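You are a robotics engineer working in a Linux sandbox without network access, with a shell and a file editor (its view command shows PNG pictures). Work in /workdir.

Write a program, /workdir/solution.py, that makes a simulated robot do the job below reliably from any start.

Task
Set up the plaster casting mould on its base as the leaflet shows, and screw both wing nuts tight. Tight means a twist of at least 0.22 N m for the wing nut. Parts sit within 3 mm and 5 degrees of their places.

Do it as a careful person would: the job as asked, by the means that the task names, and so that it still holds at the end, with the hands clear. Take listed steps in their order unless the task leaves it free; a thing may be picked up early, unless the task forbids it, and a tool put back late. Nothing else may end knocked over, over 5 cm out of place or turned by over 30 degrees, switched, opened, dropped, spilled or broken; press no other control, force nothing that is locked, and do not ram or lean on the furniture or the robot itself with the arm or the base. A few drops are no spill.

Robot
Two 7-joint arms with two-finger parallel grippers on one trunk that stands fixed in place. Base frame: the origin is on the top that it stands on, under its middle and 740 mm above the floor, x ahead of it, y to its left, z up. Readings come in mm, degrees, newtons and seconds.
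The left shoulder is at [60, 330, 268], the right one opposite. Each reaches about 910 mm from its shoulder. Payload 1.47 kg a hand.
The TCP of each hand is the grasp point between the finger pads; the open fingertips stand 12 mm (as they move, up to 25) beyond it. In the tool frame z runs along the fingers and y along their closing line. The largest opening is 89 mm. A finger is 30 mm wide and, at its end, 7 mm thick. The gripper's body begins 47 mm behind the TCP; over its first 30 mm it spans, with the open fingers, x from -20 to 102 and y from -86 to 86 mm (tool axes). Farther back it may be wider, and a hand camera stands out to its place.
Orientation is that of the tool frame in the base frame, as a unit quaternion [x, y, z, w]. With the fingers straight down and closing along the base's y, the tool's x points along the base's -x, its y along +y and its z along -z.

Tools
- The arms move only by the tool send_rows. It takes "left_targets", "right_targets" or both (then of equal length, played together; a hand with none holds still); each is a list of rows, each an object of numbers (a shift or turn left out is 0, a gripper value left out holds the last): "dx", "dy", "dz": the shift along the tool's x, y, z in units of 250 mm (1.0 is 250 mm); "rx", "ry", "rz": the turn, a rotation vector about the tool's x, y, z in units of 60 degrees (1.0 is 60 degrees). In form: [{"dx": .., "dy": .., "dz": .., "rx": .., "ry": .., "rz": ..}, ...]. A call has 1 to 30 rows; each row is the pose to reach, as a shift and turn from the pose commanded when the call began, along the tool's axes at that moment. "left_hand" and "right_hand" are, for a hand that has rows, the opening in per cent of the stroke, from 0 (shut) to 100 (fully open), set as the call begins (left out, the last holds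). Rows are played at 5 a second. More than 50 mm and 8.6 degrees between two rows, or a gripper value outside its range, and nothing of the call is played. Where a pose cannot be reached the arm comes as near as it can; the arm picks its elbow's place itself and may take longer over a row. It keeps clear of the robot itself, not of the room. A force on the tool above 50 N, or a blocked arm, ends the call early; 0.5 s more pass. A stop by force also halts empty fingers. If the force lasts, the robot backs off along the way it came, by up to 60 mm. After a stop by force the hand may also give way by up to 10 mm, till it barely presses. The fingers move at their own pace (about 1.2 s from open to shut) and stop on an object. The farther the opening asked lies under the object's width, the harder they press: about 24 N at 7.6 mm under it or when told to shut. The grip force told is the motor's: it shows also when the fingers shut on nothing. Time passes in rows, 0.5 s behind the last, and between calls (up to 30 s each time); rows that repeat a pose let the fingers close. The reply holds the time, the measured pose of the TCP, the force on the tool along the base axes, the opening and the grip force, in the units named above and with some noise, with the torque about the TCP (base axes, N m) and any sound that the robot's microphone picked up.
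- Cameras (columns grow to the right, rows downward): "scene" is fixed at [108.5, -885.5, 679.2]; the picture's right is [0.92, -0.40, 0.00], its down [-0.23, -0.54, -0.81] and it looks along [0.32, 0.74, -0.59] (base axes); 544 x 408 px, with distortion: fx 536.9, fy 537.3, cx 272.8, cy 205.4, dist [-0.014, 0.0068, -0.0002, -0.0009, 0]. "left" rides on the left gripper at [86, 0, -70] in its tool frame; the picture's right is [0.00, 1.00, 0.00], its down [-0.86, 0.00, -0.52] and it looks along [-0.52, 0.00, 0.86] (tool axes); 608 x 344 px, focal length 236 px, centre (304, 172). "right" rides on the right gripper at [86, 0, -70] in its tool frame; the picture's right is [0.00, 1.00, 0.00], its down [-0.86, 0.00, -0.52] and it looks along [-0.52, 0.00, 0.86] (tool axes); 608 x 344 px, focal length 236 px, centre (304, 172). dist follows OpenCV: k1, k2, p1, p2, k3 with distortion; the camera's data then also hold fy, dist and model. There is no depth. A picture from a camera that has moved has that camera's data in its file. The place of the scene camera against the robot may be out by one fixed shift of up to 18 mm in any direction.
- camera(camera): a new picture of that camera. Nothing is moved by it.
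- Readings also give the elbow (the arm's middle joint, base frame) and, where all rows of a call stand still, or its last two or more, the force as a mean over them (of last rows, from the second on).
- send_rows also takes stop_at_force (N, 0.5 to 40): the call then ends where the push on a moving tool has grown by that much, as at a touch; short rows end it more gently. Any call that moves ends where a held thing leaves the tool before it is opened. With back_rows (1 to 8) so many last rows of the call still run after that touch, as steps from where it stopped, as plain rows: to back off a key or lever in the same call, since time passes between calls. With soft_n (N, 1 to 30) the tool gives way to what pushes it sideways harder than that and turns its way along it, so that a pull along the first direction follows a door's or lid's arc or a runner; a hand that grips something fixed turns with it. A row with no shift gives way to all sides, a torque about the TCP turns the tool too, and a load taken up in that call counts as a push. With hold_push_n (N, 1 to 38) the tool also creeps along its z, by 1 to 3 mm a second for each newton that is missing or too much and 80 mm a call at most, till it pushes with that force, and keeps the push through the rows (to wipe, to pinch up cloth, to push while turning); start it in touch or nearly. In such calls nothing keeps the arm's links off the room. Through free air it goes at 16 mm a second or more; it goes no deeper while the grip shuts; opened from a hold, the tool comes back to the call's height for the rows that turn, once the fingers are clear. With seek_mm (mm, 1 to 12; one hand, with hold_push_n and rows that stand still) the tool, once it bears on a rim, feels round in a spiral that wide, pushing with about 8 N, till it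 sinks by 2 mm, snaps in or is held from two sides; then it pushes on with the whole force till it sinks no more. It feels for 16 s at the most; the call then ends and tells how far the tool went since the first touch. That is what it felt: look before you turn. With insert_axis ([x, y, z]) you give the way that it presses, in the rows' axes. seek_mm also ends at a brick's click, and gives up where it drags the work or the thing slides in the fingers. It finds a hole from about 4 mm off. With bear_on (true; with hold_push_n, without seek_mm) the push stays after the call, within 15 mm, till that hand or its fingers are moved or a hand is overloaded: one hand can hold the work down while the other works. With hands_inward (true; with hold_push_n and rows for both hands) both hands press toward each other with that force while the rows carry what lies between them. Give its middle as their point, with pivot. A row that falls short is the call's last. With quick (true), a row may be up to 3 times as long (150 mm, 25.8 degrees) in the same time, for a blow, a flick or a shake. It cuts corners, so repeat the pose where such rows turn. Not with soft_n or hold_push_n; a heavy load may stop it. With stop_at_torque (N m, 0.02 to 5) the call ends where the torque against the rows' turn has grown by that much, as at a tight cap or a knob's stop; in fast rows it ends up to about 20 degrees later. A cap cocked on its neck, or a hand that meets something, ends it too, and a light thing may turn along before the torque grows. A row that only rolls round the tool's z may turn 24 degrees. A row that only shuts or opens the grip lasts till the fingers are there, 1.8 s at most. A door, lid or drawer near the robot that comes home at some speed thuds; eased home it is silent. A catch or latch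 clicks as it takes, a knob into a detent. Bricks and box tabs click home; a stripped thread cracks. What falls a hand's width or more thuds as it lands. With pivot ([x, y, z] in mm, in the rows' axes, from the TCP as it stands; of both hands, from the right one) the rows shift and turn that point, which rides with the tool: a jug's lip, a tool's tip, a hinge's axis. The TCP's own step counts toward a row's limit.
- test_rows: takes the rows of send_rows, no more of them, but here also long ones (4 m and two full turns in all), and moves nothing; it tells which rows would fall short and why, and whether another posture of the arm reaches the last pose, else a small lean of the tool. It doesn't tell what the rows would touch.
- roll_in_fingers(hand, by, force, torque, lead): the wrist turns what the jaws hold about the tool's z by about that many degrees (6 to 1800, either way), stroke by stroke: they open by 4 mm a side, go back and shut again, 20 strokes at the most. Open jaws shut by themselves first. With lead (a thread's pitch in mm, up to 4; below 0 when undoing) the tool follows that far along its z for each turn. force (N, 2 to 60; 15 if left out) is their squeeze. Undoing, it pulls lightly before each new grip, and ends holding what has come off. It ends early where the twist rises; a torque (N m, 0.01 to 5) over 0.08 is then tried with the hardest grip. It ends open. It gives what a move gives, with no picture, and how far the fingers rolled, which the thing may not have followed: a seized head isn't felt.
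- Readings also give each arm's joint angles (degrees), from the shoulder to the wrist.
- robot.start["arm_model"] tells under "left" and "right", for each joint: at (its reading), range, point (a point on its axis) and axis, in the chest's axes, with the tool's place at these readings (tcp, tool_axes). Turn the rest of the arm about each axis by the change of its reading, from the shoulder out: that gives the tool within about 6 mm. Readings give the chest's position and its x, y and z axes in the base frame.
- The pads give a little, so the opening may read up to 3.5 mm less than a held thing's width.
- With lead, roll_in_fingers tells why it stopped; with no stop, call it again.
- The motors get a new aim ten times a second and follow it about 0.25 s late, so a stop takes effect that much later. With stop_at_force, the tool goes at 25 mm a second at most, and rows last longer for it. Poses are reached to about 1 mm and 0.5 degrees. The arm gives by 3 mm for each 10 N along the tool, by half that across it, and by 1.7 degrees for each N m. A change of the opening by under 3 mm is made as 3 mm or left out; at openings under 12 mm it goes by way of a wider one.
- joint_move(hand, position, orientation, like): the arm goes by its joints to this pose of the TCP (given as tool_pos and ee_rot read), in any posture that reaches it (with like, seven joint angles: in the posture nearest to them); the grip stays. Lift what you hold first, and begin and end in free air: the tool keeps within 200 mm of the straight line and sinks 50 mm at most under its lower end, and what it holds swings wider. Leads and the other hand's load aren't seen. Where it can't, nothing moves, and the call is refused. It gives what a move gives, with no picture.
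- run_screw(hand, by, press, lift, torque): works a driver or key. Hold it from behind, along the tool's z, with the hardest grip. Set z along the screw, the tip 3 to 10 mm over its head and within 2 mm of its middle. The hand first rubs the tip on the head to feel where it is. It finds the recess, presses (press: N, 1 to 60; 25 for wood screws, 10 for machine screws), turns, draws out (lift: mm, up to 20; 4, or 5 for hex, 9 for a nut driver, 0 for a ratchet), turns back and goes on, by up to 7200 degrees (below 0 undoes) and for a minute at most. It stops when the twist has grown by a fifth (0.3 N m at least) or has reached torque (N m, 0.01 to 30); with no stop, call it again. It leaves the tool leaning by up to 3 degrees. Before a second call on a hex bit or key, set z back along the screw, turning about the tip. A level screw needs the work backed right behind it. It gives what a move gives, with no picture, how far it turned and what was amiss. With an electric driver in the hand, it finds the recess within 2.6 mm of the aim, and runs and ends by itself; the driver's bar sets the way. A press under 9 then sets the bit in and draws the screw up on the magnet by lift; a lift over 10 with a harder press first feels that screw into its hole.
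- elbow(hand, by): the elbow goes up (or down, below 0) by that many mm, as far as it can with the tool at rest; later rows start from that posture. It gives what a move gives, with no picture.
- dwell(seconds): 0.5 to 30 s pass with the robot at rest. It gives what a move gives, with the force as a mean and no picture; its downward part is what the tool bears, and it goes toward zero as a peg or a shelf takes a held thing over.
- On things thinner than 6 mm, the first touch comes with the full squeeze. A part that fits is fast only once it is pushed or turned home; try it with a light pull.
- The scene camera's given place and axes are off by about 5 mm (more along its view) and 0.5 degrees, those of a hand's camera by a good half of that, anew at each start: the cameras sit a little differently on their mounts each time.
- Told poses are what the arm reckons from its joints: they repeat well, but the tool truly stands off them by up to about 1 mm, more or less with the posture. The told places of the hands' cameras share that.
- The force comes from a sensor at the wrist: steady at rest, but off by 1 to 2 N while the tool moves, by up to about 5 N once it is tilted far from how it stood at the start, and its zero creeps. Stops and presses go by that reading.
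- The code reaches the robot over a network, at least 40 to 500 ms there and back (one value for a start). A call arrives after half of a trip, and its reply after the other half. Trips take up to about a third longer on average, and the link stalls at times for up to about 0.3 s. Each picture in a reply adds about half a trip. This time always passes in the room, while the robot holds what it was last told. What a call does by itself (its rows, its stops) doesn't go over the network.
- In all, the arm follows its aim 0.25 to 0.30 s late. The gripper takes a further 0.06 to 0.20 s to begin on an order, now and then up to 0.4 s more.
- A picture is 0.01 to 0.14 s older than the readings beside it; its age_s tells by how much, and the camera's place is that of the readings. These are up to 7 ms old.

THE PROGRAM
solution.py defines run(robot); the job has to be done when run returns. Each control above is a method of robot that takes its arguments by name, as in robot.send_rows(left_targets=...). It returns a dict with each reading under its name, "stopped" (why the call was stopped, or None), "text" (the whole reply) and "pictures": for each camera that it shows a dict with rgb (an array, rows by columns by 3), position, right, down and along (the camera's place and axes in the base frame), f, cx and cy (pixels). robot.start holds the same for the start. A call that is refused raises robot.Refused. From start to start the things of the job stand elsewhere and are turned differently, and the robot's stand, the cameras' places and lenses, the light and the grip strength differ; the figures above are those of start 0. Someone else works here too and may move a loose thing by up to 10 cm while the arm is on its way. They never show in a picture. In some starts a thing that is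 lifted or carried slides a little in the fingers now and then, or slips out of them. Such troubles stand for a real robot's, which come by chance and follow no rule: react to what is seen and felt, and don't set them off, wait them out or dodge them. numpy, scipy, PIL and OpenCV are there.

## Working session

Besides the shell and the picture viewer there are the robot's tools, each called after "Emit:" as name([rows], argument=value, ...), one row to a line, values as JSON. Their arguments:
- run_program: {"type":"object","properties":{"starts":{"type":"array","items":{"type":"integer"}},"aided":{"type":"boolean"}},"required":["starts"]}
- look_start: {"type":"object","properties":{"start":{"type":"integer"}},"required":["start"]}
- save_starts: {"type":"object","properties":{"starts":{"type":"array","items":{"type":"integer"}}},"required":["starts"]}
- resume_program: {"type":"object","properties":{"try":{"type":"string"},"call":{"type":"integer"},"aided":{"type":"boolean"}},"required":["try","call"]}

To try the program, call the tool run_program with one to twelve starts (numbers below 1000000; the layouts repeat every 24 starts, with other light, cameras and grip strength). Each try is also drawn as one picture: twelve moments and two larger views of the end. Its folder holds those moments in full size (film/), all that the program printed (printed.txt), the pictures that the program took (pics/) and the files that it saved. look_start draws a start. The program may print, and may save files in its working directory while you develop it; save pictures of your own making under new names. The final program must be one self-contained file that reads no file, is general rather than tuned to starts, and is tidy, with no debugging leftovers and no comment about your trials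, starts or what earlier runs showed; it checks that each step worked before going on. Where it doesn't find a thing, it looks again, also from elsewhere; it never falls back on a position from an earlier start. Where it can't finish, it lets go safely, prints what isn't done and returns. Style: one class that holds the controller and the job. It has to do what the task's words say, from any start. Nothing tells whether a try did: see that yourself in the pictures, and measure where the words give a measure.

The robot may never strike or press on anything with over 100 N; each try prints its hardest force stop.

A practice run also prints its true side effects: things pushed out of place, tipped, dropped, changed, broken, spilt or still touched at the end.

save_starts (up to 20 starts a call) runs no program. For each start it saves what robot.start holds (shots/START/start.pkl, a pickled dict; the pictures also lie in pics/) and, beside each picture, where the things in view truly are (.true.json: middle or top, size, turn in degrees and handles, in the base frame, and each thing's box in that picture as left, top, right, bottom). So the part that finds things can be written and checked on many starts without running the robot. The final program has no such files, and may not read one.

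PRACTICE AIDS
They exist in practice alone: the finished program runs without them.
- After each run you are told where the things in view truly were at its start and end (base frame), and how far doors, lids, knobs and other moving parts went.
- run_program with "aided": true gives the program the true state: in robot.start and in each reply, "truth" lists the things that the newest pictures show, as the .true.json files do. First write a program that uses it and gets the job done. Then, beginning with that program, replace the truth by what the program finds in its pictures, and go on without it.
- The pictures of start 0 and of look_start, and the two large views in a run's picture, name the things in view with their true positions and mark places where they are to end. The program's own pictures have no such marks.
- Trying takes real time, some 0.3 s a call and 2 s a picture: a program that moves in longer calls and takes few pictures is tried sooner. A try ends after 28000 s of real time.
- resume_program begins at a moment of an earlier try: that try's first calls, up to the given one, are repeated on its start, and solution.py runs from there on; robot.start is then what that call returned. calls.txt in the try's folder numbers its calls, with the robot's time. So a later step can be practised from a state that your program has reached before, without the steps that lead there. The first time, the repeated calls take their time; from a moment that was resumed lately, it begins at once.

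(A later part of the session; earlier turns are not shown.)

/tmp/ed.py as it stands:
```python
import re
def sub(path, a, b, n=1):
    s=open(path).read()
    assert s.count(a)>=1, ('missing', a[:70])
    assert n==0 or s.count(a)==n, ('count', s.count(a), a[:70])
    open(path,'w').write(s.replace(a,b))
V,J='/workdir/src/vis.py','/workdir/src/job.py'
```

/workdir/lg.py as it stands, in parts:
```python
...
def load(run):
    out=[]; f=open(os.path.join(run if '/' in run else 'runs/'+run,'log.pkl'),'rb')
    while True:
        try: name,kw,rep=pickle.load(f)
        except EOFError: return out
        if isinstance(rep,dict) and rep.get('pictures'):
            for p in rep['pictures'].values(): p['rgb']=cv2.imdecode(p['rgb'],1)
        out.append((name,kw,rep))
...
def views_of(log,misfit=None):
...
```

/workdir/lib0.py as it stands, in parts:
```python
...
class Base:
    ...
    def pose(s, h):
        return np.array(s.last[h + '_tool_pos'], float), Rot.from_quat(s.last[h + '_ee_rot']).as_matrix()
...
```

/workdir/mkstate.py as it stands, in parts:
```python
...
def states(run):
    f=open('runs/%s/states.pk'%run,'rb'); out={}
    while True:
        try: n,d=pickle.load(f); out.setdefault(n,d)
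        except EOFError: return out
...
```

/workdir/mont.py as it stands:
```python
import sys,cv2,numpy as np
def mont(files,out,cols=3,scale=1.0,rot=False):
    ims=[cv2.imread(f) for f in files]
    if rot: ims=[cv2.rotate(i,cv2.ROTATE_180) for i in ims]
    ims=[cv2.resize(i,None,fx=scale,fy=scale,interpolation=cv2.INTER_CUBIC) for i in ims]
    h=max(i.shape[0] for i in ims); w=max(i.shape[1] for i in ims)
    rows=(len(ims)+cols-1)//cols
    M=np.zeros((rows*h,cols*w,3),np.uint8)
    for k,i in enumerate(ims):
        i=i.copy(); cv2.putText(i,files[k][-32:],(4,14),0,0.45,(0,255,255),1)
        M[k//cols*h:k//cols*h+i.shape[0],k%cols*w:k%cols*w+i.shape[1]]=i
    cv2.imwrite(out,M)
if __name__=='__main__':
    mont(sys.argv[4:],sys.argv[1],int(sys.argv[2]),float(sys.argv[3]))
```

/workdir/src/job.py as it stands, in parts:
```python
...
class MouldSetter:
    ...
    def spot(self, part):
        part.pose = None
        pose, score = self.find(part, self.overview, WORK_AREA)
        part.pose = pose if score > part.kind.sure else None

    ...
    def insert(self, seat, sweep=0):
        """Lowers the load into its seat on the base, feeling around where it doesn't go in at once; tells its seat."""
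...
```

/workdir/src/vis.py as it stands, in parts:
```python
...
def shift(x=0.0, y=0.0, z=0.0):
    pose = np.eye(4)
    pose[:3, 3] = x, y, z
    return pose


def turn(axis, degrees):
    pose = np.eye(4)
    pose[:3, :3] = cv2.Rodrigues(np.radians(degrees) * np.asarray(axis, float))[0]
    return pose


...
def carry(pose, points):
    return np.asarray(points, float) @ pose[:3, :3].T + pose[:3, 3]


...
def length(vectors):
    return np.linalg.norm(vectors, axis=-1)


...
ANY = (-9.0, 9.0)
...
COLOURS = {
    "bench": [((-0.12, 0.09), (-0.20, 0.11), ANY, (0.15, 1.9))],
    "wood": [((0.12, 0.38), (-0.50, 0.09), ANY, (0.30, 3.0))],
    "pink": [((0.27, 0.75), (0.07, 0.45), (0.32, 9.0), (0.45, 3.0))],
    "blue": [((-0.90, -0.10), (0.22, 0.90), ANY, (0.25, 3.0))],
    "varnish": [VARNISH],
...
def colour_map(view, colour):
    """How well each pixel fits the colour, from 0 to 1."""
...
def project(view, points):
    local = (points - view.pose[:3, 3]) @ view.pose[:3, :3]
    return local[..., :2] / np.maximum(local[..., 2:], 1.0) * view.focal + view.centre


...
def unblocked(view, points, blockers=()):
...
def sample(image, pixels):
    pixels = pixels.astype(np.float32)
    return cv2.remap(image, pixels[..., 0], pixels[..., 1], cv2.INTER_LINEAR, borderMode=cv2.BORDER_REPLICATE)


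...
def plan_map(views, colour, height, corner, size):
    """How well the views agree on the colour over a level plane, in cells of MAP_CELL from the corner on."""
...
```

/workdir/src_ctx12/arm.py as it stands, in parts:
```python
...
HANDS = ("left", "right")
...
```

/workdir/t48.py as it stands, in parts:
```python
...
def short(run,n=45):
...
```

View /tmp/m.png

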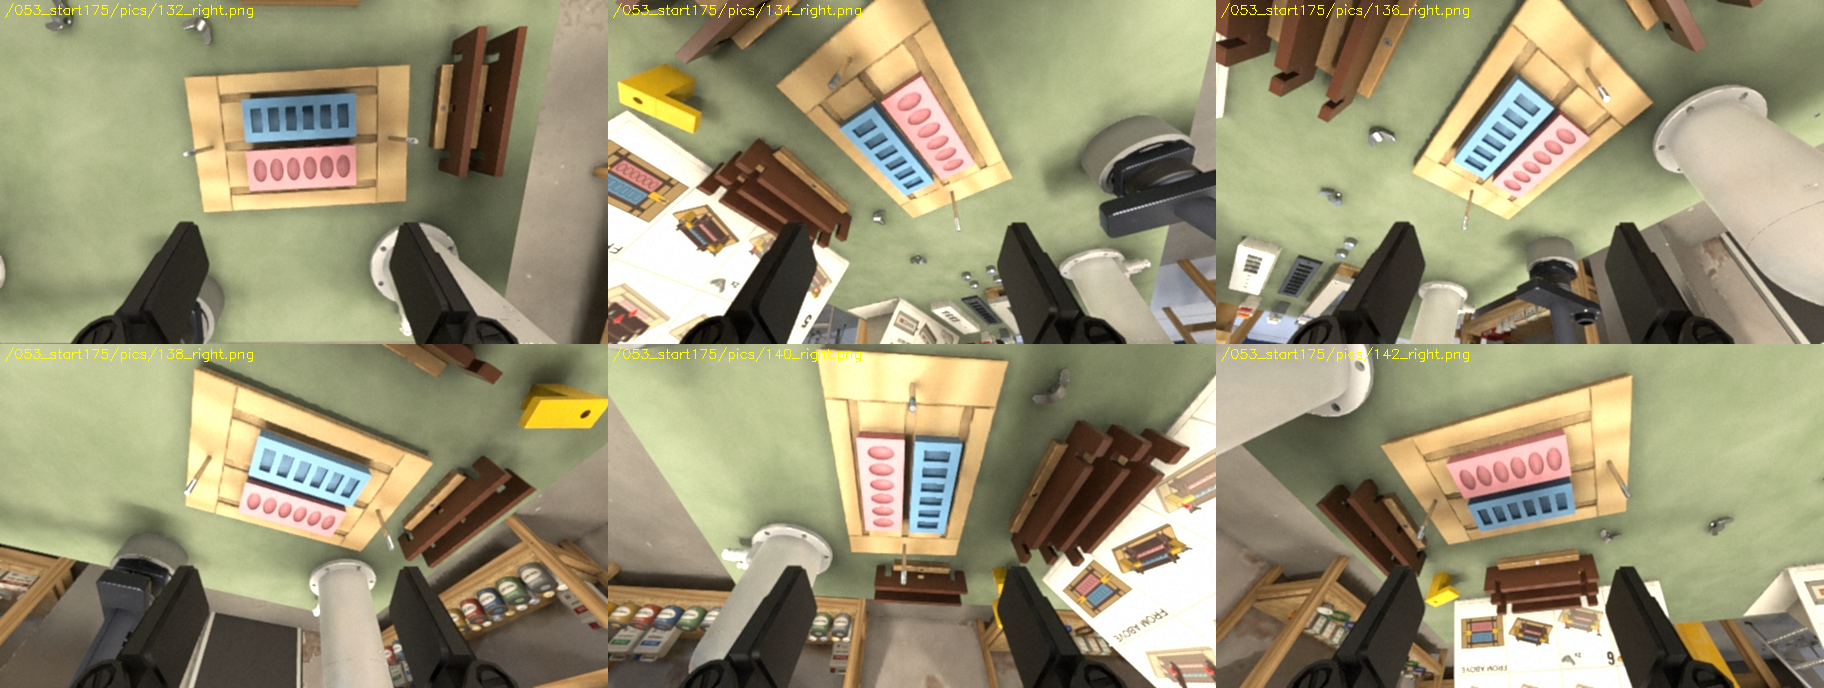

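```bash
cd /workdir; cat lg.py | head -40; cat ur.py | head -40; sed -n 1,30p t82.py
```

```text
import pickle,time,json,glob,sys,os
exec(open('src/vis.py').read()+open('src/arm.py').read()+open('src/job.py').read())
np.set_printoptions(precision=2,suppress=True,linewidth=200)
def load(run):
    out=[]; f=open(os.path.join(run if '/' in run else 'runs/'+run,'log.pkl'),'rb')
    while True:
        try: name,kw,rep=pickle.load(f)
        except EOFError: return out
        if isinstance(rep,dict) and rep.get('pictures'):
            for p in rep['pictures'].values(): p['rgb']=cv2.imdecode(p['rgb'],1)
        out.append((name,kw,rep))
class Fake:
    class Refused(Exception): pass
    def __init__(s,log): s.log=log; s.i=1; s.start=log[0][2]; s.n=0; s.truth=s.start.get('truth')
    def __getattr__(s,name):
        def call(**kw):
            n,k,rep=s.log[s.i]; s.i+=1; s.n+=1
            assert n==name,(n,name,s.i)
            if isinstance(rep,str): raise s.Refused(rep)
            if name=='camera': s.truth=rep.get('truth')
            return rep
        return call
def views_of(log,misfit=None):
    job=MouldSetter(Fake(log)); out=[]; last=log[0][2]
    for i,(n,kw,rep) in enumerate(log):
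        if n=='camera':
            h=kw['camera']
            if h not in job.bench: job.bench[h]=bench_colour([rep['pictures'][h],log[0][2]['pictures'][h]])
            v=make_view(rep['pictures'][h],job.bench[h],job.camera[h],(misfit or job.misfit)[h],last[h+'_finger_gap']); v.hand=h; v.truth=rep.get('truth'); v.i=i; v.n=sum(not isinstance(r[2],str) for r in log[1:i+1]); out.append(v)
        elif isinstance(rep,dict) and 'left_finger_gap' in rep: last=rep
    return job,out
def draw(view,items=(),scale=3,crop=True,pad=20,gamma=1.2,size=None,blockers=()):
    im=np.clip(255*(view.rgb[...,::-1]/255)**(1/gamma),0,255).astype(np.uint8)
    P=[]
    for shape,pose in items:
        p,a,o,*_=edges_in_view(view,shape,pose,blockers)
        P.append((project(view,carry(pose,p)),o))
    lo=np.array([0,0]);hi=np.array(im.shape[1::-1])
    if crop and P:
        allp=np.vstack([p for p,o in P])
"""offline helper for runs without a log: job after take_stock, and views by picture number"""
import pickle, json, glob, os, sys, types
import numpy as np, cv2
src=''.join(open(f'/workdir/src/{p}.py').read() for p in ('vis','arm','job'))
exec(compile(src,'sol','exec'),globals())
np.set_printoptions(precision=2,suppress=True,linewidth=200)
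def pics(run):
    fs=[f for f in glob.glob(f'runs/{run}/pics/*.png') if not os.path.basename(f).startswith('000')]
    return {int(os.path.basename(f).split('_')[0]):f for f in sorted(fs,key=lambda f:int(os.path.basename(f).split('_')[0]))}
def pic(f):
    d=json.load(open(f[:-4]+'.json')); d['rgb']=cv2.imread(f)[...,::-1].copy(); return d,f[:-4].split('_')[-1]
class Off(MouldSetter):
    def view(s,n,gap=FULL_GAP):
        p,hand=pic(s.files[n])
        if hand not in s.bench: s.bench[hand]=bench_colour([p,s.robot.start['pictures'][hand]])
        v=make_view(p,s.bench[hand],s.camera[hand],s.misfit[hand],gap); v.hand=hand; v.n=n; return v
    def views(s,a,b,gap=FULL_GAP): return [s.view(n,gap) for n in s.files if a<=n<=b]
    def look_at(s,hand,*a,**k):
        n=s.queue[0]
        if hand not in s.files[n]: return []
        return [s.view(s.queue.pop(0))]
    def note(s,what,*a):
        if what=='find' and s.loud:
            part,poses,scores=a
            for i in np.argsort(scores)[::-1][:s.loud]: print('   ',part.kind.name,ps(poses[i]),'%.2f'%scores[i])
def ps(T): return np.r_[T[:3,3],heading(T),np.degrees(np.arccos(np.clip(T[2,2],-1,1)))].round(1)
def stock(run):
    start=pickle.load(open('shots/%s/start.pkl'%run.split('start')[1],'rb'))
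    job=Off(Record(start=start)); job.files=pics(run); job.queue=list(job.files); job.loud=0
    c='/tmp/stock_%s.pk'%run
    names={id(v):k for k,v in globals().items() if k.isupper() and isinstance(v,Record)}
    if not os.path.exists(c):
        job.take_stock()
        pickle.dump((job.misfit,job.bench,[p.pose for p in [job.base,*job.parts]],[(names[id(a)],b) for a,b in job.fixtures]),open(c,'wb'))
    job.misfit,job.bench,poses,fx=pickle.load(open(c,'rb'))
    for p,(p.pose,) in zip([job.base,*job.parts],[(q,) for q in poses]): pass
    job.fixtures=[(globals()[a],b) for a,b in fx]; job.overview=[job.view(n) for n in list(job.files)[:6]]
    job.steps=job.leaflet_steps(); return job
from t48 import *
for run in sys.argv[1:]:
    st=pickle.load(open(run+'/states.pk','rb'))[1]
    job,V=views_of(short(run,40),st['misfit']); job.overview=V[:6]
    for p,(p.pose,p.seat,p.lost) in zip([job.base,*job.parts],st['parts']): pass
    job.fixtures=[(globals()[a],b) for a,b in st['fixtures'] if a=='LEAFLET']
    nuts=[p for p in job.parts if p.kind is WING_NUT]; old=[p.pose for p in nuts]
    for p in nuts: p.pose=None
    T=[t for v in V[:6] for t in v.truth if 'nut' in t['name']]; out=[]
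    job.note=lambda w,p,poses,scores: sc.append(scores.max())
    for p in nuts:
        sc=[]; job.spot(p)
        if p.pose is None: out.append('none %.2f'%sc[0]); continue
        c=carry(p.pose,NUT.middle); t=min(T,key=lambda t:length(c-t['centre']))
        out.append('e%.1f tilt %.0f/%d %.2f'%(length(c-t['centre']),np.degrees(np.arccos(p.pose[2,2])),t['tilt'],sc[0]))
    print(run[5:],' | '.join(out),'old',[o is not None for o in old],flush=True)
```

```bash
cd /workdir; cat > t83.py <<'EOF'
from lg import *
run=sys.argv[1]
log=load(run)[:125]
st=pickle.load(open('runs/'+run+'/states.pk','rb'))[1]
job,V=views_of(log,st['misfit'])
print(job.bench)
rim=np.array([(x,y,19) for x in range(-60,61,10) for y in (-20,20)])
for v in V:
    for t in v.truth or []:
        if 'pink' in t['name']:
            T=shift(*t['centre'])@turn(Z,t.get('yaw',t.get('turn',0)))@shift(z=-9.5)
            p=carry(T,rim); ok=unblocked(v,p)
            if ok.sum()>8:
                px=project(v,p[ok])[None]
                print(v.n,v.hand,np.median(sample(v.rgb,px)[0],0),np.array([np.median(sample(np.float32(k),px)) for k in v.tones]),'%.2f'%sample(colour_map(v,'pink'),px).mean())
EOF
python - <<'EOF'
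import sys; sys.path.insert(0,'/workdir')
from lg import *
log=load('053_start175')[:10]
print([t for t in log[0][2]['truth'] if 'pink' in t['name']])
EOF
python t83.py 053_start175; nproc; ls -d runs/*/log.pkl | wc -l
```

```text
[{'name': 'pink bead mould', 'centre': [228.0, 21.0, 10.0], 'size': [130.0, 48.0, 19.0], 'yaw': -3.0, 'tilt': 0, 'foot_top_z': [0.0, 19.0]}]
{'left': (np.float32(-0.02078724), np.float32(-0.29279518)), 'right': (np.float32(-0.036566734), np.float32(-0.27521133))}
3 left [235.94 170.57 163.44] [0.34 0.25 0.42 2.01] 1.00
5 left [250.08 175.   168.66] [0.37 0.26 0.45 2.12] 1.00
7 left [229.11 160.73 155.42] [0.37 0.26 0.44 1.95] 1.00
10 right [254.63 220.76 215.47] [0.18 0.25 0.34 2.16] 0.01
16 right [254.56 247.01 242.3 ] [0.07 0.25 0.29 2.16] 0.00
22 right [254.76 232.25 226.94] [0.13 0.25 0.32 2.16] 0.00
26 left [241.48 165.61 160.07] [0.4  0.26 0.46 2.05] 1.00
32 left [254.75 181.58 175.82] [0.35 0.26 0.44 2.16] 1.00
47 right [33.27 45.28 56.94] [-0.33  0.48  0.31  0.47] 0.00
49 right [183.09 223.91 249.39] [-0.15  0.38  0.3   2.12] 0.00
55 right [253.85 221.59 214.04] [0.17 0.23 0.31 2.16] 0.00
59 left [254.51 204.94 196.81] [0.23 0.25 0.37 2.16] 0.07
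61 left [227.04 158.21 152.4 ] [0.37 0.26 0.44 1.92] 1.00
63 left [254.2  182.92 176.86] [0.34 0.26 0.43 2.16] 1.00
67 right [254.93 244.97 237.39] [0.08 0.25 0.29 2.16] 0.00
74 left [212.47 142.26 136.65] [0.41 0.25 0.46 1.8 ] 1.00
76 left [210.03 140.   134.97] [0.42 0.26 0.47 1.79] 1.00
78 left [244.82 169.8  163.73] [0.38 0.26 0.45 2.08] 1.00
80 left [223.93 159.73 153.47] [0.35 0.25 0.43 1.9 ] 1.00
82 left [239.26 166.48 159.78] [0.38 0.26 0.45 2.03] 1.00
84 left [231.36 154.11 148.23] [0.42 0.25 0.46 1.97] 1.00
88 left [241.68 170.57 164.53] [0.36 0.26 0.44 2.05] 1.00
90 left [168.7  111.24 107.02] [0.43 0.26 0.47 1.43] 1.00
97 left [195.27 127.24 122.18] [0.44 0.26 0.48 1.66] 0.93
99 left [176.03 112.35 108.26] [0.46 0.26 0.48 1.49] 0.92
105 left [203.37 133.59 129.03] [0.43 0.25 0.47 1.72] 1.00
109 right [254.52 193.77 188.21] [0.3  0.25 0.4  2.16] 0.65
111 right [254.71 217.83 210.89] [0.19 0.25 0.34 2.16] 0.31
113 right [254.79 229.55 222.75] [0.14 0.24 0.32 2.16] 0.00
115 right [254.88 230.04 221.27] [0.14 0.24 0.31 2.16] 0.00
117 right [254.69 232.   226.12] [0.13 0.25 0.31 2.16] 0.00
119 right [253.1  191.77 187.65] [0.31 0.25 0.41 2.15] 0.66
121 right [253.17 174.42 169.16] [0.41 0.25 0.45 2.14] 0.89
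123 right [254.69 222.37 215.52] [0.17 0.25 0.33 2.16] 0.10
2
119
```

```bash
cd /workdir; cat t48.py | head -20; sed -n '/^def plan_map/,/^def find_leaflets/p' src/vis.py; ls -d runs/*/log.pkl | cut -d/ -f2 | tr '\n' ' '
```

```text
from lg import *
def short(run,n=45):
    out=[]; f=open(run+'/log.pkl','rb')
    for _ in range(n):
        try: name,kw,rep=pickle.load(f)
        except EOFError: break
        if isinstance(rep,dict) and rep.get('pictures'):
            for p in rep['pictures'].values(): p['rgb']=cv2.imdecode(p['rgb'],1)
        out.append((name,kw,rep))
    return out
if __name__=='__main__':
  for run in sys.argv[1:]:
    job,V=views_of(short(run)); V=V[:12]; calib(job,V)
    T=all_truth(V); K={'pink':PINK,'blue':BLUE,'base':FOOT,'clamp':BLOCK}
    T=[(K[n],p) for n,p in T if n in K]
    for h in HANDS:
        W=[v for v in V if v.hand==h]
        fs=np.concatenate([finger_equations(v,1.5)[2] for v in W]).mean()
        likely=np.array([6,6,6,1,1,1]); total=step_of(job.misfit[h])/likely
        for reach in (7,4,3,2,1.5):
def plan_map(views, colour, height, corner, size):
    """How well the views agree on the colour over a level plane, in cells of MAP_CELL from the corner on."""
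    total, count = np.zeros(size[::-1], np.float32), np.zeros(size[::-1], np.float32)
    for view in views:
        lens = np.array([[view.focal[0], 0, view.centre[0], 0], [0, view.focal[1], view.centre[1], 0], [0, 0, 1, 0]])
        cells = np.array([[MAP_CELL, 0, corner[0]], [0, MAP_CELL, corner[1]], [0, 0, height], [0, 0, 1]])
        seen, likely = (cv2.warpPerspective(image, lens @ inverse(view.pose) @ cells, tuple(size),
                                            flags=cv2.INTER_LINEAR | cv2.WARP_INVERSE_MAP)
                        for image in (view.clear, view.clear * colour_map(view, colour)))
        total, count = total + likely, count + seen
    return total / (count + 0.05)


def template_cells(radius):
    """The places in the plan of a square template's cells."""
    half = int(radius / MAP_CELL)
    return grid(*[np.arange(-half, half + 1.0) * MAP_CELL] * 2)[:, ::-1].reshape(2 * half + 1, -1, 2)


def best_fits(plan, template, yaws, area, most, apart):
    """The level poses in the area at which the template fits best; plan(corner, size) gives the map."""
    half = len(template) // 2
    size = (np.subtract(area[1], area[0]) / MAP_CELL).astype(int) + 2 * half + 1
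    likely = plan(np.array(area[0]) - half * MAP_CELL, size)
    score, best_yaw = np.full(size[::-1] - 2 * half, -1.0), np.zeros(size[::-1] - 2 * half)
    for yaw in yaws:
        turned = cv2.warpAffine(np.float32(template), cv2.getRotationMatrix2D((half, half), -yaw, 1), template.shape)
        fit = cv2.matchTemplate(likely, turned, cv2.TM_CCORR)
        best_yaw[fit > score], score = yaw, np.maximum(fit, score)
    poses = []
    while len(poses) < most and score.max() > 0.15:
        row, column = np.unravel_index(score.argmax(), score.shape)
        poses.append(shift(*np.add(area[0], (column * MAP_CELL, row * MAP_CELL))) @ turn(Z, best_yaw[row, column]))
        cv2.circle(score, (int(column), int(row)), int(apart / MAP_CELL), -1.0, -1)
    return poses


def propose(views, kind, rest, area, most):
    """The likeliest poses of a part that lies in the area as rest does, anywhere and turned any way."""
    rest = shift(*-carry(rest, kind.shape.middle)[:2]) @ rest
    corners = carry(rest, kind.shape.corners)
    cells = template_cells(length(corners[:, :2]).max() + 12)
    heights = np.linspace(corners[:, 2].min() + 1, corners[:, 2].max() - 1.7, 5)
    cuts = [depth_in(kind.shape, carry(inverse(rest), np.insert(cells.reshape(-1, 2), 2, height, 1))) for height in heights]
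    best = np.argmax([(cut > -0.3).sum() * (100 + height) for cut, height in zip(cuts, heights)])
    cut = cuts[best].reshape(len(cells), -1)
    inside, around = cut > -0.3, (cut < -1.5) & (cut > -9)
    symmetric = depth_in(kind.shape, carry(inverse(rest) @ turn(Z, 180), corners)).min() > -1
    yaws = np.linspace(0, 360, 2 * int(np.clip(0.65 * len(cells), 15, 60)), endpoint=False)
    places = best_fits(partial(plan_map, views, kind.top_colour, heights[best]), inside / inside.sum() - around / around.sum(),
                       yaws[:len(yaws) // 2] if symmetric else yaws, area, most, 20)
    return [place @ turn(Z, flip) @ rest for place in places for flip in ((0,) if symmetric else (0, 180))]


def find_leaflets(views):
014_start0 014_start15 014_start17 014_start8 015_start25 015_start27 015_start29 015_start30 015_start34 015_start38 015_start42 015_start43 015_start44 015_start46 016_start12 017_start1 017_start12 017_start5 017_start8 025_start1 025_start12 025_start5 025_start8 026_start12 026_start8 027_start100 027_start101 027_start102 027_start103 027_start105 027_start106 027_start107 027_start109 028_start103 028_start106 028_start110 028_start111 028_start112 028_start113 028_start124 028_start126 029_start106 030_start106 031_start110 031_start111 031_start112 031_start126 031_start146 031_start148 031_start153 031_start155 033_start110 033_start111 033_start112 033_start114 033_start115 033_start116 033_start126 033_start153 034_start110 034_start111 034_start112 034_start114 034_start116 034_start117 034_start119 034_start126 037_start110 038_start110 039_start110 040_start110 040_start120 040_start121 040_start122 040_start123 040_start128 040_start129 040_start130 042_start125 042_start127 042_start131 042_start132 042_start133 042_start135 042_start136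 042_start137 042_start139 042_start142 042_start150 042_start172 043_start160 043_start161 043_start162 043_start163 043_start164 043_start165 044_start174 044_start175 044_start176 044_start177 044_start178 044_start179 044_start180 044_start181 047_start247 047_start253 047_start258 050_start7301 051_start7301 052_start181 052_start184 052_start187 052_start190 053_start175 053_start178 053_start181 053_start184 053_start187 053_start190 
```

```bash
cd /workdir; cat > t84.py <<'EOF'
import glob,cv2,numpy as np,os
rows={}
for run in sorted(glob.glob('runs/0*_start*')):
    s=int(run.split('start')[1])
    fs=sorted(glob.glob(run+'/pics/0[0-4]*_[lr]*.png'))
    if len(fs)<10: continue
    for h in('left','right'):
        L=[]
        for f in [f for f in fs if h in f][1:7]:
            im=cv2.imread(f).astype(float)+4; r=np.log(im[...,2]/im[...,1]); b=np.log(im[...,0]/im[...,1])
            ok=(r<0.1)&(b<-0.08)&(r+b<-0.16)&(im[...,1]>60)
            L.append(np.percentile(im[...,1][ok],75))
        if L: rows[s,h]=(np.median(L),max(L),run[5:])
R=sorted(rows.items(),key=lambda kv:-kv[1][0])
print(len(R),np.percentile([v[0] for k,v in R],[0,5,25,50,75,90,95,100]))
for k,v in R[:14]+R[-4:]: print(k,v)
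EOF
python t84.py
```

```text
Traceback (most recent call last):
  File "/workdir/t84.py", line 12, in <module>
    L.append(np.percentile(im[...,1][ok],75))
             ~~~~~~~~~~~~~^^^^^^^^^^^^^^^^^^
IndexError: index -1 is out of bounds for axis 0 with size 0
```

```bash
cd /workdir; sed -i 's/            L.append(np.percentile(im\[...,1\]\[ok\],75))/            if ok.sum()>5000: L.append(np.percentile(im[...,1][ok],75))/' t84.py; python t84.py
```

```text
225 [104.  123.6 132.5 139.5 146.  152.5 156.4 205. ]
(175, 'right') (np.float64(205.0), np.float64(222.0), '053_start175')
(120405, 'right') (np.float64(164.0), np.float64(182.0), '048_start120405')
(103, 'left') (np.float64(163.0), np.float64(167.0), '028_start103')
(117, 'right') (np.float64(161.0), np.float64(167.0), '034_start117')
(114, 'right') (np.float64(160.5), np.float64(173.0), '034_start114')
(165, 'left') (np.float64(159.0), np.float64(172.0), '043_start165')
(258, 'right') (np.float64(158.5), np.float64(165.0), '047_start258')
(135, 'left') (np.float64(158.0), np.float64(187.0), '042_start135')
(242, 'right') (np.float64(158.0), np.float64(173.0), '045_start242')
(148, 'left') (np.float64(157.5), np.float64(166.0), '031_start148')
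(132, 'left') (np.float64(157.5), np.float64(166.0), '042_start132')
(5, 'right') (np.float64(156.5), np.float64(161.0), '025_start5')
(8, 'right') (np.float64(156.0), np.float64(162.0), '026_start8')
(258, 'left') (np.float64(155.5), np.float64(165.0), '047_start258')
(43, 'right') (np.float64(119.5), np.float64(125.0), '015_start43')
(8, 'left') (np.float64(117.0), np.float64(131.0), '026_start8')
(41233, 'right') (np.float64(115.5), np.float64(119.0), '048_start41233')
(110, 'left') (np.float64(104.0), np.float64(108.0), '040_start110')
```

```bash
cd /workdir; python mont.py /tmp/m.png 3 1 runs/044_start175/pics/{000,013,015}_right.png runs/053_start175/pics/{000,013,015}_right.png; grep -n "find\|INSPECT\|Setback" runs/044_start175/log.txt | cut -c1-150; cat runs/044_start175/printed.txt | tail -2
```

```text
1:#14 find base [ 238.1 -165.4    0.    93.4] tilt0 0.81 [0.58 0.55]
2:#32 find pink mould [228.8  21.4   0.  176.9] tilt0 0.71 [0.53 0.41]
3:#32 find blue mould [179.5 141.8   0.   99.8] tilt0 0.88 [0.61 0.57]
4:#32 find long board [ 497.7 -164.3    6.    90.2] tilt0 0.75 [0.75 0.74]
5:#32 find long board [ 457.7 -164.4    6.    90.2] tilt0 0.75 [0.74 0.48]
6:#32 find long board [ 417.6 -164.5    6.    89.9] tilt0 0.74 [0.48 0.45]
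7:#32 find end board [ 280.7 -354.     6.     0.2] tilt0 0.71 [0.64]
8:#32 find end board [ 281.  -395.9    6.     0.2] tilt0 0.73 []
9:#32 find clamp [ 470.3 -456.3    0.    56.5] tilt0 0.80 [0.74 0.61]
10:#32 find clamp [ 430.  -352.7    0.   114. ] tilt0 0.74 [0.49 0.43]
11:#32 find wing nut [ 378.6  -50.3    8.  -126.1] tilt90 0.81 [0.79 0.67]
12:#32 find wing nut [378.9 110.1   8.  154.2] tilt90 0.79 [0.59 0.56]
184:Setback: the wing nut slipped out of the fingers
187:#468 INSPECT [0.68 0.67 0.73 0.65 0.73 0.68 0.76]
232:#615 INSPECT [0.66 0.64 0.73 0.6  0.69 0.61 0.71]
END t 1247.2 real 1151 cpu 207 setbacks 1 drops 2 The mould is set up and both wing nuts are tight.
```

View /tmp/m.png

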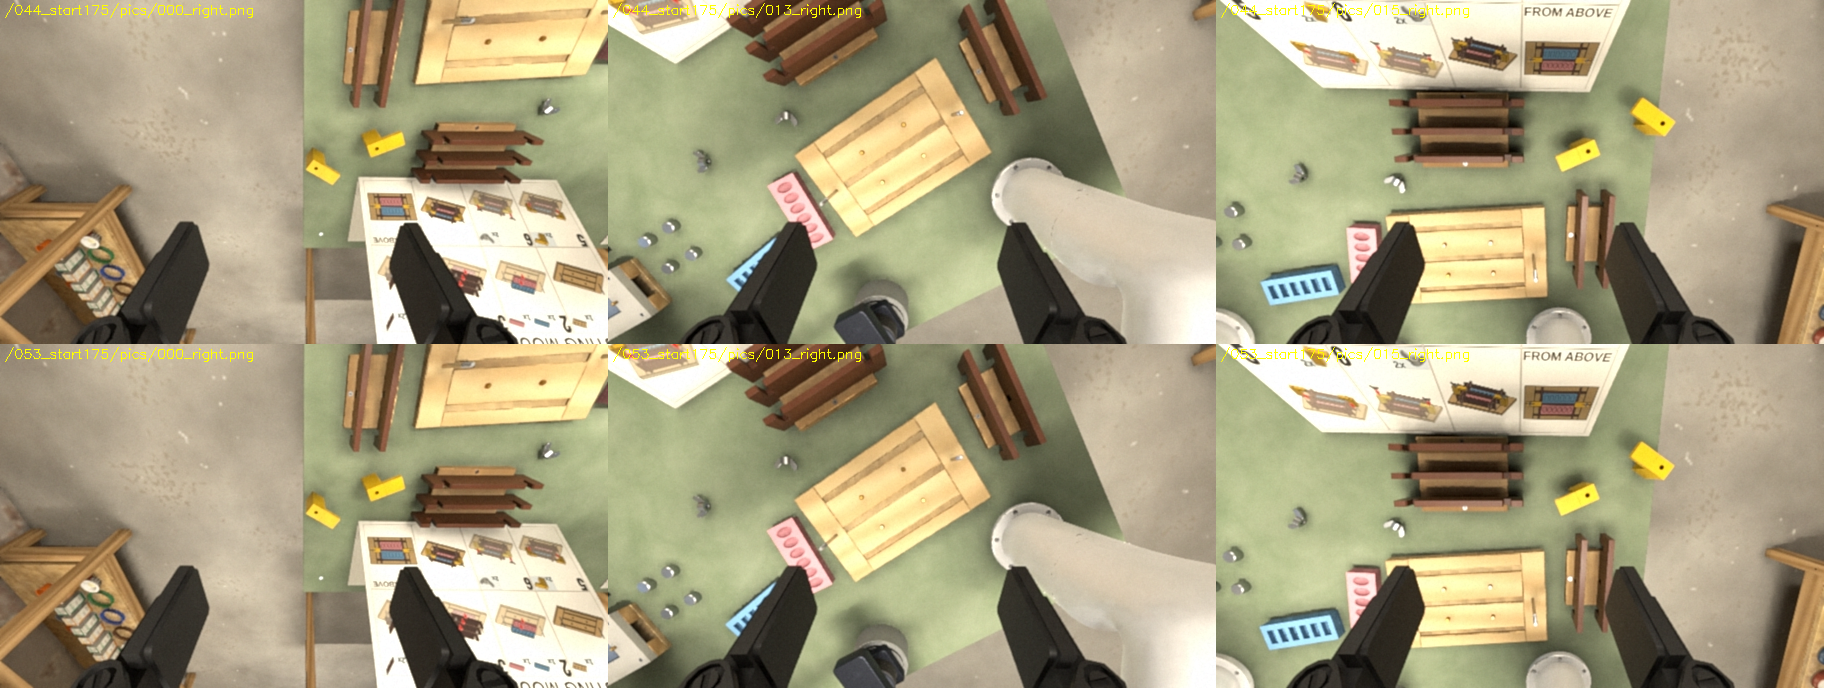

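```bash
cd /workdir; cat > t85.py <<'EOF'
from t48 import *
OLD=list(COLOURS['pink']); NEW=OLD+[((0.09,0.75),(0.10,0.45),ANY,(2.08,3.0))]
seen=set()
runs=sorted(glob.glob('runs/0[2-5]*/states.pk'))[::-1]
for k,f in enumerate(runs):
    run=os.path.dirname(f); s=run.split('start')[1]
    if s in seen: continue
    seen.add(s)
    if len(seen)%2!=int(sys.argv[1]): continue
    try:
        st=pickle.load(open(f,'rb'))[1]; job,V=views_of(short(run,20),st['misfit'])
    except Exception as e: continue
    if len(V)<6 or V[0].truth is None: continue
    job.overview=V[:6]; part=job.parts[0]
    T=[t for v in V[:6] for t in v.truth if 'pink' in t['name']]
    if not T: continue
    job.fixtures=[(globals()[a],b) for a,b in st['fixtures'] if a=='LEAFLET']; job.base.pose=st['parts'][0][0]
    out=[]
    for R in (OLD,NEW):
        COLOURS['pink']=R
        for v in V: v.maps.clear()
        sc=[]; job.note=lambda w,p,poses,scores: sc.append(np.sort(scores)[::-1])
        job.spot(part)
        out.append('%s %s'%('none' if part.pose is None else 'e%.1f'%length(part.pose[:2,3]-T[-1]['centre'][:2]),sc[0][:3]))
    print(run[5:],np.array([job.bench[h] for h in HANDS]).ravel(),' | '.join(out),flush=True)
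EOF
(python t85.py 0 > /tmp/a0 2>&1 & python t85.py 1 > /tmp/a1 2>&1; wait); cat /tmp/a0 /tmp/a1 | cut -c1-140
```

```text
053_start187 [-0.05 -0.28 -0.01 -0.27] e0.8 [0.9  0.65 0.57] | e0.8 [0.91 0.59 0.58]
053_start181 [-0.1  -0.25 -0.03 -0.29] e0.1 [0.9  0.66 0.63] | e0.1 [0.9  0.66 0.63]
053_start175 [-0.02 -0.29 -0.04 -0.28] none [0.71 0.53 0.41] | e0.7 [0.86 0.6  0.46]
047_start258 [-0.07 -0.23 -0.08 -0.22] e0.7 [0.87 0.55 0.49] | e0.7 [0.88 0.55 0.49]
047_start247 [ 0.02 -0.3  -0.02 -0.29] e1.8 [0.73 0.51 0.41] | e1.9 [0.75 0.48 0.43]
044_start179 [-0.04 -0.25 -0.04 -0.26] e2.2 [0.9  0.63 0.53] | e2.2 [0.9  0.63 0.53]
044_start176 [-0.   -0.27 -0.03 -0.24] e1.2 [0.89 0.57 0.51] | e1.2 [0.89 0.57 0.51]
043_start165 [-0.06 -0.24 -0.06 -0.26] e0.5 [0.89 0.65 0.48] | e0.5 [0.89 0.65 0.48]
043_start163 [-0.05 -0.23 -0.02 -0.27] e0.6 [0.87 0.63 0.57] | e0.6 [0.91 0.64 0.59]
043_start161 [-0.1  -0.23 -0.07 -0.25] e1.3 [0.91 0.63 0.55] | e1.3 [0.91 0.63 0.55]
042_start172 [-0.02 -0.27 -0.01 -0.27] e0.7 [0.84 0.56 0.5 ] | e0.7 [0.88 0.58 0.53]
042_start142 [-0.06 -0.19 -0.07 -0.18] e0.4 [0.87 0.62 0.55] | e0.4 [0.87 0.62 0.55]
042_start137 [-0.09 -0.19 -0.09 -0.2 ] e0.4 [0.91 0.63 0.62] | e0.4 [0.91 0.63 0.62]
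042_start135 [-0.04 -0.26 -0.05 -0.25] e0.2 [0.9  0.64 0.53] | e0.1 [0.9  0.64 0.53]
042_start132 [-0.08 -0.26 -0.03 -0.27] e0.6 [0.8  0.51 0.51] | e0.6 [0.9  0.57 0.53]
042_start127 [-0.03 -0.29 -0.02 -0.27] e1.2 [0.84 0.6  0.47] | e1.2 [0.87 0.62 0.49]
040_start130 [-0.01 -0.27 -0.06 -0.22] e0.7 [0.89 0.66 0.59] | e0.7 [0.89 0.66 0.59]
040_start128 [-0.08 -0.19 -0.09 -0.2 ] e1.0 [0.89 0.64 0.51] | e1.0 [0.89 0.64 0.51]
040_start122 [-0.05 -0.21 -0.05 -0.24] e1.1 [0.89 0.62 0.53] | e1.1 [0.89 0.62 0.55]
040_start120 [ 0.   -0.28 -0.01 -0.28] e1.4 [0.87 0.57 0.49] | e1.4 [0.87 0.57 0.49]
034_start126 [-0.08 -0.21  0.02 -0.31] e0.8 [0.89 0.62 0.53] | e0.8 [0.89 0.62 0.53]
034_start117 [-0.06 -0.22 -0.05 -0.29] e1.4 [0.9  0.64 0.6 ] | e1.3 [0.9  0.64 0.6 ]
034_start114 [-0.07 -0.24 -0.08 -0.25] e0.5 [0.86 0.54 0.51] | e0.6 [0.88 0.55 0.52]
034_start111 [-0.07 -0.26 -0.06 -0.26] e1.6 [0.89 0.65 0.53] | e1.6 [0.89 0.65 0.53]
033_start115 [-0.11 -0.2  -0.1  -0.19] e0.4 [0.91 0.6  0.56] | e0.4 [0.91 0.6  0.56]
053_start190 [-0.07 -0.25 -0.1  -0.19] e1.1 [0.88 0.63 0.61] | e1.1 [0.88 0.63 0.61]
053_start184 [-0.09 -0.21 -0.1  -0.21] e1.8 [0.88 0.59 0.55] | e1.8 [0.88 0.59 0.55]
053_start178 [-0.07 -0.22 -0.03 -0.25] e1.0 [0.89 0.65 0.59] | e1.0 [0.89 0.65 0.59]
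Traceback (most recent call last):
  File "/workdir/t85.py", line 25, in <module>
    print(run[5:],np.array([job.bench[h] for h in HANDS]).ravel(),' | '.join(out),flush=True)
                            ~~~~~~~~~^^^
KeyError: 'left'
```

```bash
cd /workdir; python - <<'EOF'
exec(open('/tmp/ed.py').read())
sub(V,'''    "pink": [((0.27, 0.75), (0.07, 0.45), (0.32, 9.0), (0.45, 3.0))],''','''    "pink": [((0.27, 0.75), (0.07, 0.45), (0.32, 9.0), (0.45, 3.0)), ((0.09, 0.75), (0.10, 0.45), ANY, (2.08, 3.0))],''')
EOF
sed -n 38,66p runs/053_start190/log.txt | cut -c1-250; echo; sed -n 60,80p runs/053_start178/log.txt | cut -c1-250; echo; sed -n 13,22p runs/053_start181/log.txt | cut -c1-250
```

```text
#107    follow [312.5  93.3  19.   90. ] -0.00 blue mould [0.88 0.88 0.56]
#109    follow [312.3  93.3  19.   90. ] -0.00 blue mould [0.92 0.92 0.62]
#113 HANDOVER 58 cost 14.7
#117 held [ 0.2  0.2 -0.1 -0.   0.  -0.1]
   REFUSED joint_move it found no way there; nothing moved
#128 held [ 0.2 -0.1 -0.5  0.  -0.2 -0.1]
#130 held [ 0.1  0.1 -0.2  0.   0.   0. ]
TAKE blue mould right grip [  0.  -0.  25.   0.  -0. 180.] gap 69 cost 6.2 #134
#139    follow [312.2  93.9   0.   90. ] -0.00 blue mould [0.83 0.83 0.5 ]
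#141    follow [312.   93.6   0.1  89.9] -0.00 blue mould [0.86 0.86 0.52]
#148 held [-4.1  1.4  7.6  0.1  6.5  1.1]
#148    follow [ 207.2 -117.5    0.    82.2] 0.00 base [0.76 0.76 0.76]
#151 held [-0.1 -0.3  0.   0.   0.   0.3]
#151    follow [ 207.3 -117.4    0.    82.2] -0.00 base [0.79 0.79 0.79]
#153 held [-0.  0.  0.  0. -0. -0.]
#153    follow [ 207.3 -117.3    0.1   82.2] 0.00 base [0.78 0.78 0.78]
Setback: something is in the hand's way
#174 FIND base [ 207.4 -117.5    0.    82.2] tilt0 0.84 [0.84 0.84]
#174 INSPECT []
TAKE blue mould right grip [-0.  0. 25.  0. -0.  0.] gap 69 cost 6.1 #174
#178    follow [311.6  94.2   0.1  90. ] -0.00 blue mould [0.84 0.84 0.52]
#180    follow [311.8  94.7   0.1  90.1] 0.01 blue mould [0.88 0.88 0.51]
#187 held [ 0.6 -0.  -0.4 -0.  -0.1 -0. ]
#187    follow [ 207.5 -117.2    0.    82.2] -0.00 base [0.78 0.77 0.77]
#189 held [ 0.  -0.  -0.1 -0.   0.  -0. ]
#189    follow [ 207.4 -117.1   -0.    82.2] 0.01 base [0.78 0.78 0.76]
#191 peck short 0.7 [-0.1, -0.5, 1.1]
#195    follow [ 207.1 -117.5    0.1   82.2] 0.00 base [0.81 0.81 0.81]
#195 CONFIRM blue mould [-0.8  0.5  0.3  0.   0.  -0.1] q0.74 t 466.3

Setback: the pink mould is not where it was
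#179 FIND pink mould [127.2 168.6  -0.8  -2.1] tilt0 0.92 [0.92 0.92]
TAKE pink mould left grip [  45.   -0.   -7.    0. -180.    0.] gap 69 cost 5.4 #179
#183    follow [126.9 168.   18.2  -2.1] 0.00 pink mould [0.89 0.89 0.48]
#185    follow [126.8 168.   18.2  -2.1] 0.00 pink mould [0.86 0.86 0.54]
#189 HANDOVER 13 cost 15.3
#192 held [ 0.4  0.  -0.1 -0.   0.  -0. ]
   REFUSED joint_move it found no way there; nothing moved
#203 held [ 0.5  1.6  0.   0.   0.  -0.1]
#205 held [-0.3  1.6 -0.   0.   0.   1. ]
Setback: something is in the hand's way
#226 FIND base [ 272.  -315.1    0.    92.9] tilt0 0.84 [0.84 0.84]
#226 INSPECT [0.88]
TAKE pink mould right grip [-0.  0. 31.  0. -0.  0.] gap 69 cost 16.1 #226
#230    follow [147.7  85.    0.  135.7] 0.37 pink mould [0.9  0.9  0.55]
#232    follow [147.5  85.2   0.  135.7] 0.02 pink mould [0.92 0.92 0.52]
#239 held [ 0.7 -0.  -0.2  0.   0.  -0.1]
#239    follow [ 272.1 -315.     0.    92.8] -0.00 base [0.78 0.77 0.77]
#241 held [ 0.   0.  -0.1  0.   0.  -0. ]
#241    follow [ 272.  -314.4    0.1   92.8] -0.00 base [0.77 0.76 0.48]
#243 peck short 3.6 [0.1, 0.0, 0.5]

INJECTED FLIP pink mould
TAKE pink mould left grip [ -45.    0.   -7. -180.   -0.   -0.] gap 69 cost 3.7 #32
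#37    follow [264.9  26.7  19.    0. ] -0.00 pink mould [0.89 0.89 0.51]
#39    follow [264.8  26.9  19.1   0. ] -0.01 pink mould [0.9  0.9  0.48]
#43 HANDOVER 114 cost 14.5
#47 held [-1.8 -0.  -0.3 -0.   1.6 -0.1]
   REFUSED joint_move it found no way there; nothing moved
#58 held [ 1.  -0.1 -0.  -0.  -0.1  0. ]
#60 held [-0.   0.   0.1 -0.  -0.1  0. ]
INJECTED FLIP blue mould
```

```bash
cd /workdir; cat > t86.py <<'EOF'
from t48 import *
ims=[]
for run in sys.argv[1:]:
    st=pickle.load(open('runs/'+run+'/states.pk','rb'))[1]
    job,V=views_of(short('runs/'+run,40),st['misfit']); job.overview=V[:6]
    corner, size = np.array([60, -500]), np.array([240, 440])
    m=plan_map(job.overview,'bench',0,corner,size)
    bare=cv2.medianBlur(np.uint8(m>0.45),5)
    ims+= [np.uint8(m*255)[::-1], bare[::-1]*255]
cv2.imwrite('/tmp/m.png',cv2.resize(np.hstack(ims),None,fx=2,fy=2,interpolation=cv2.INTER_NEAREST))
EOF
python t86.py 053_start181 053_start178 053_start175; ls runs/053_start181/pics/*.png | sed -n 14,26p; grep -n "send_rows\|joint" runs/053_start181/calls.txt | sed -n 38,46p | cut -c1-200
```

```text
runs/053_start181/pics/037_left.png
runs/053_start181/pics/042_left.png
runs/053_start181/pics/048_left.png
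runs/053_start181/pics/051_left.png
runs/053_start181/pics/061_left.png
runs/053_start181/pics/076_right.png
runs/053_start181/pics/078_right.png
runs/053_start181/pics/088_right.png
runs/053_start181/pics/091_right.png
runs/053_start181/pics/103_right.png
runs/053_start181/pics/114_left.png
runs/053_start181/pics/116_left.png
runs/053_start181/pics/121_left.png
55:55 153.2 s joint_move
56:56 156.3 s joint_move
59:59 163.3 s send_rows
61:61 166.4 s send_rows
62:62 169.1 s send_rows
63:63 170.7 s send_rows
64:64 172.8 s send_rows
65:65 182.4 s send_rows
66:66 184.4 s joint_move
```

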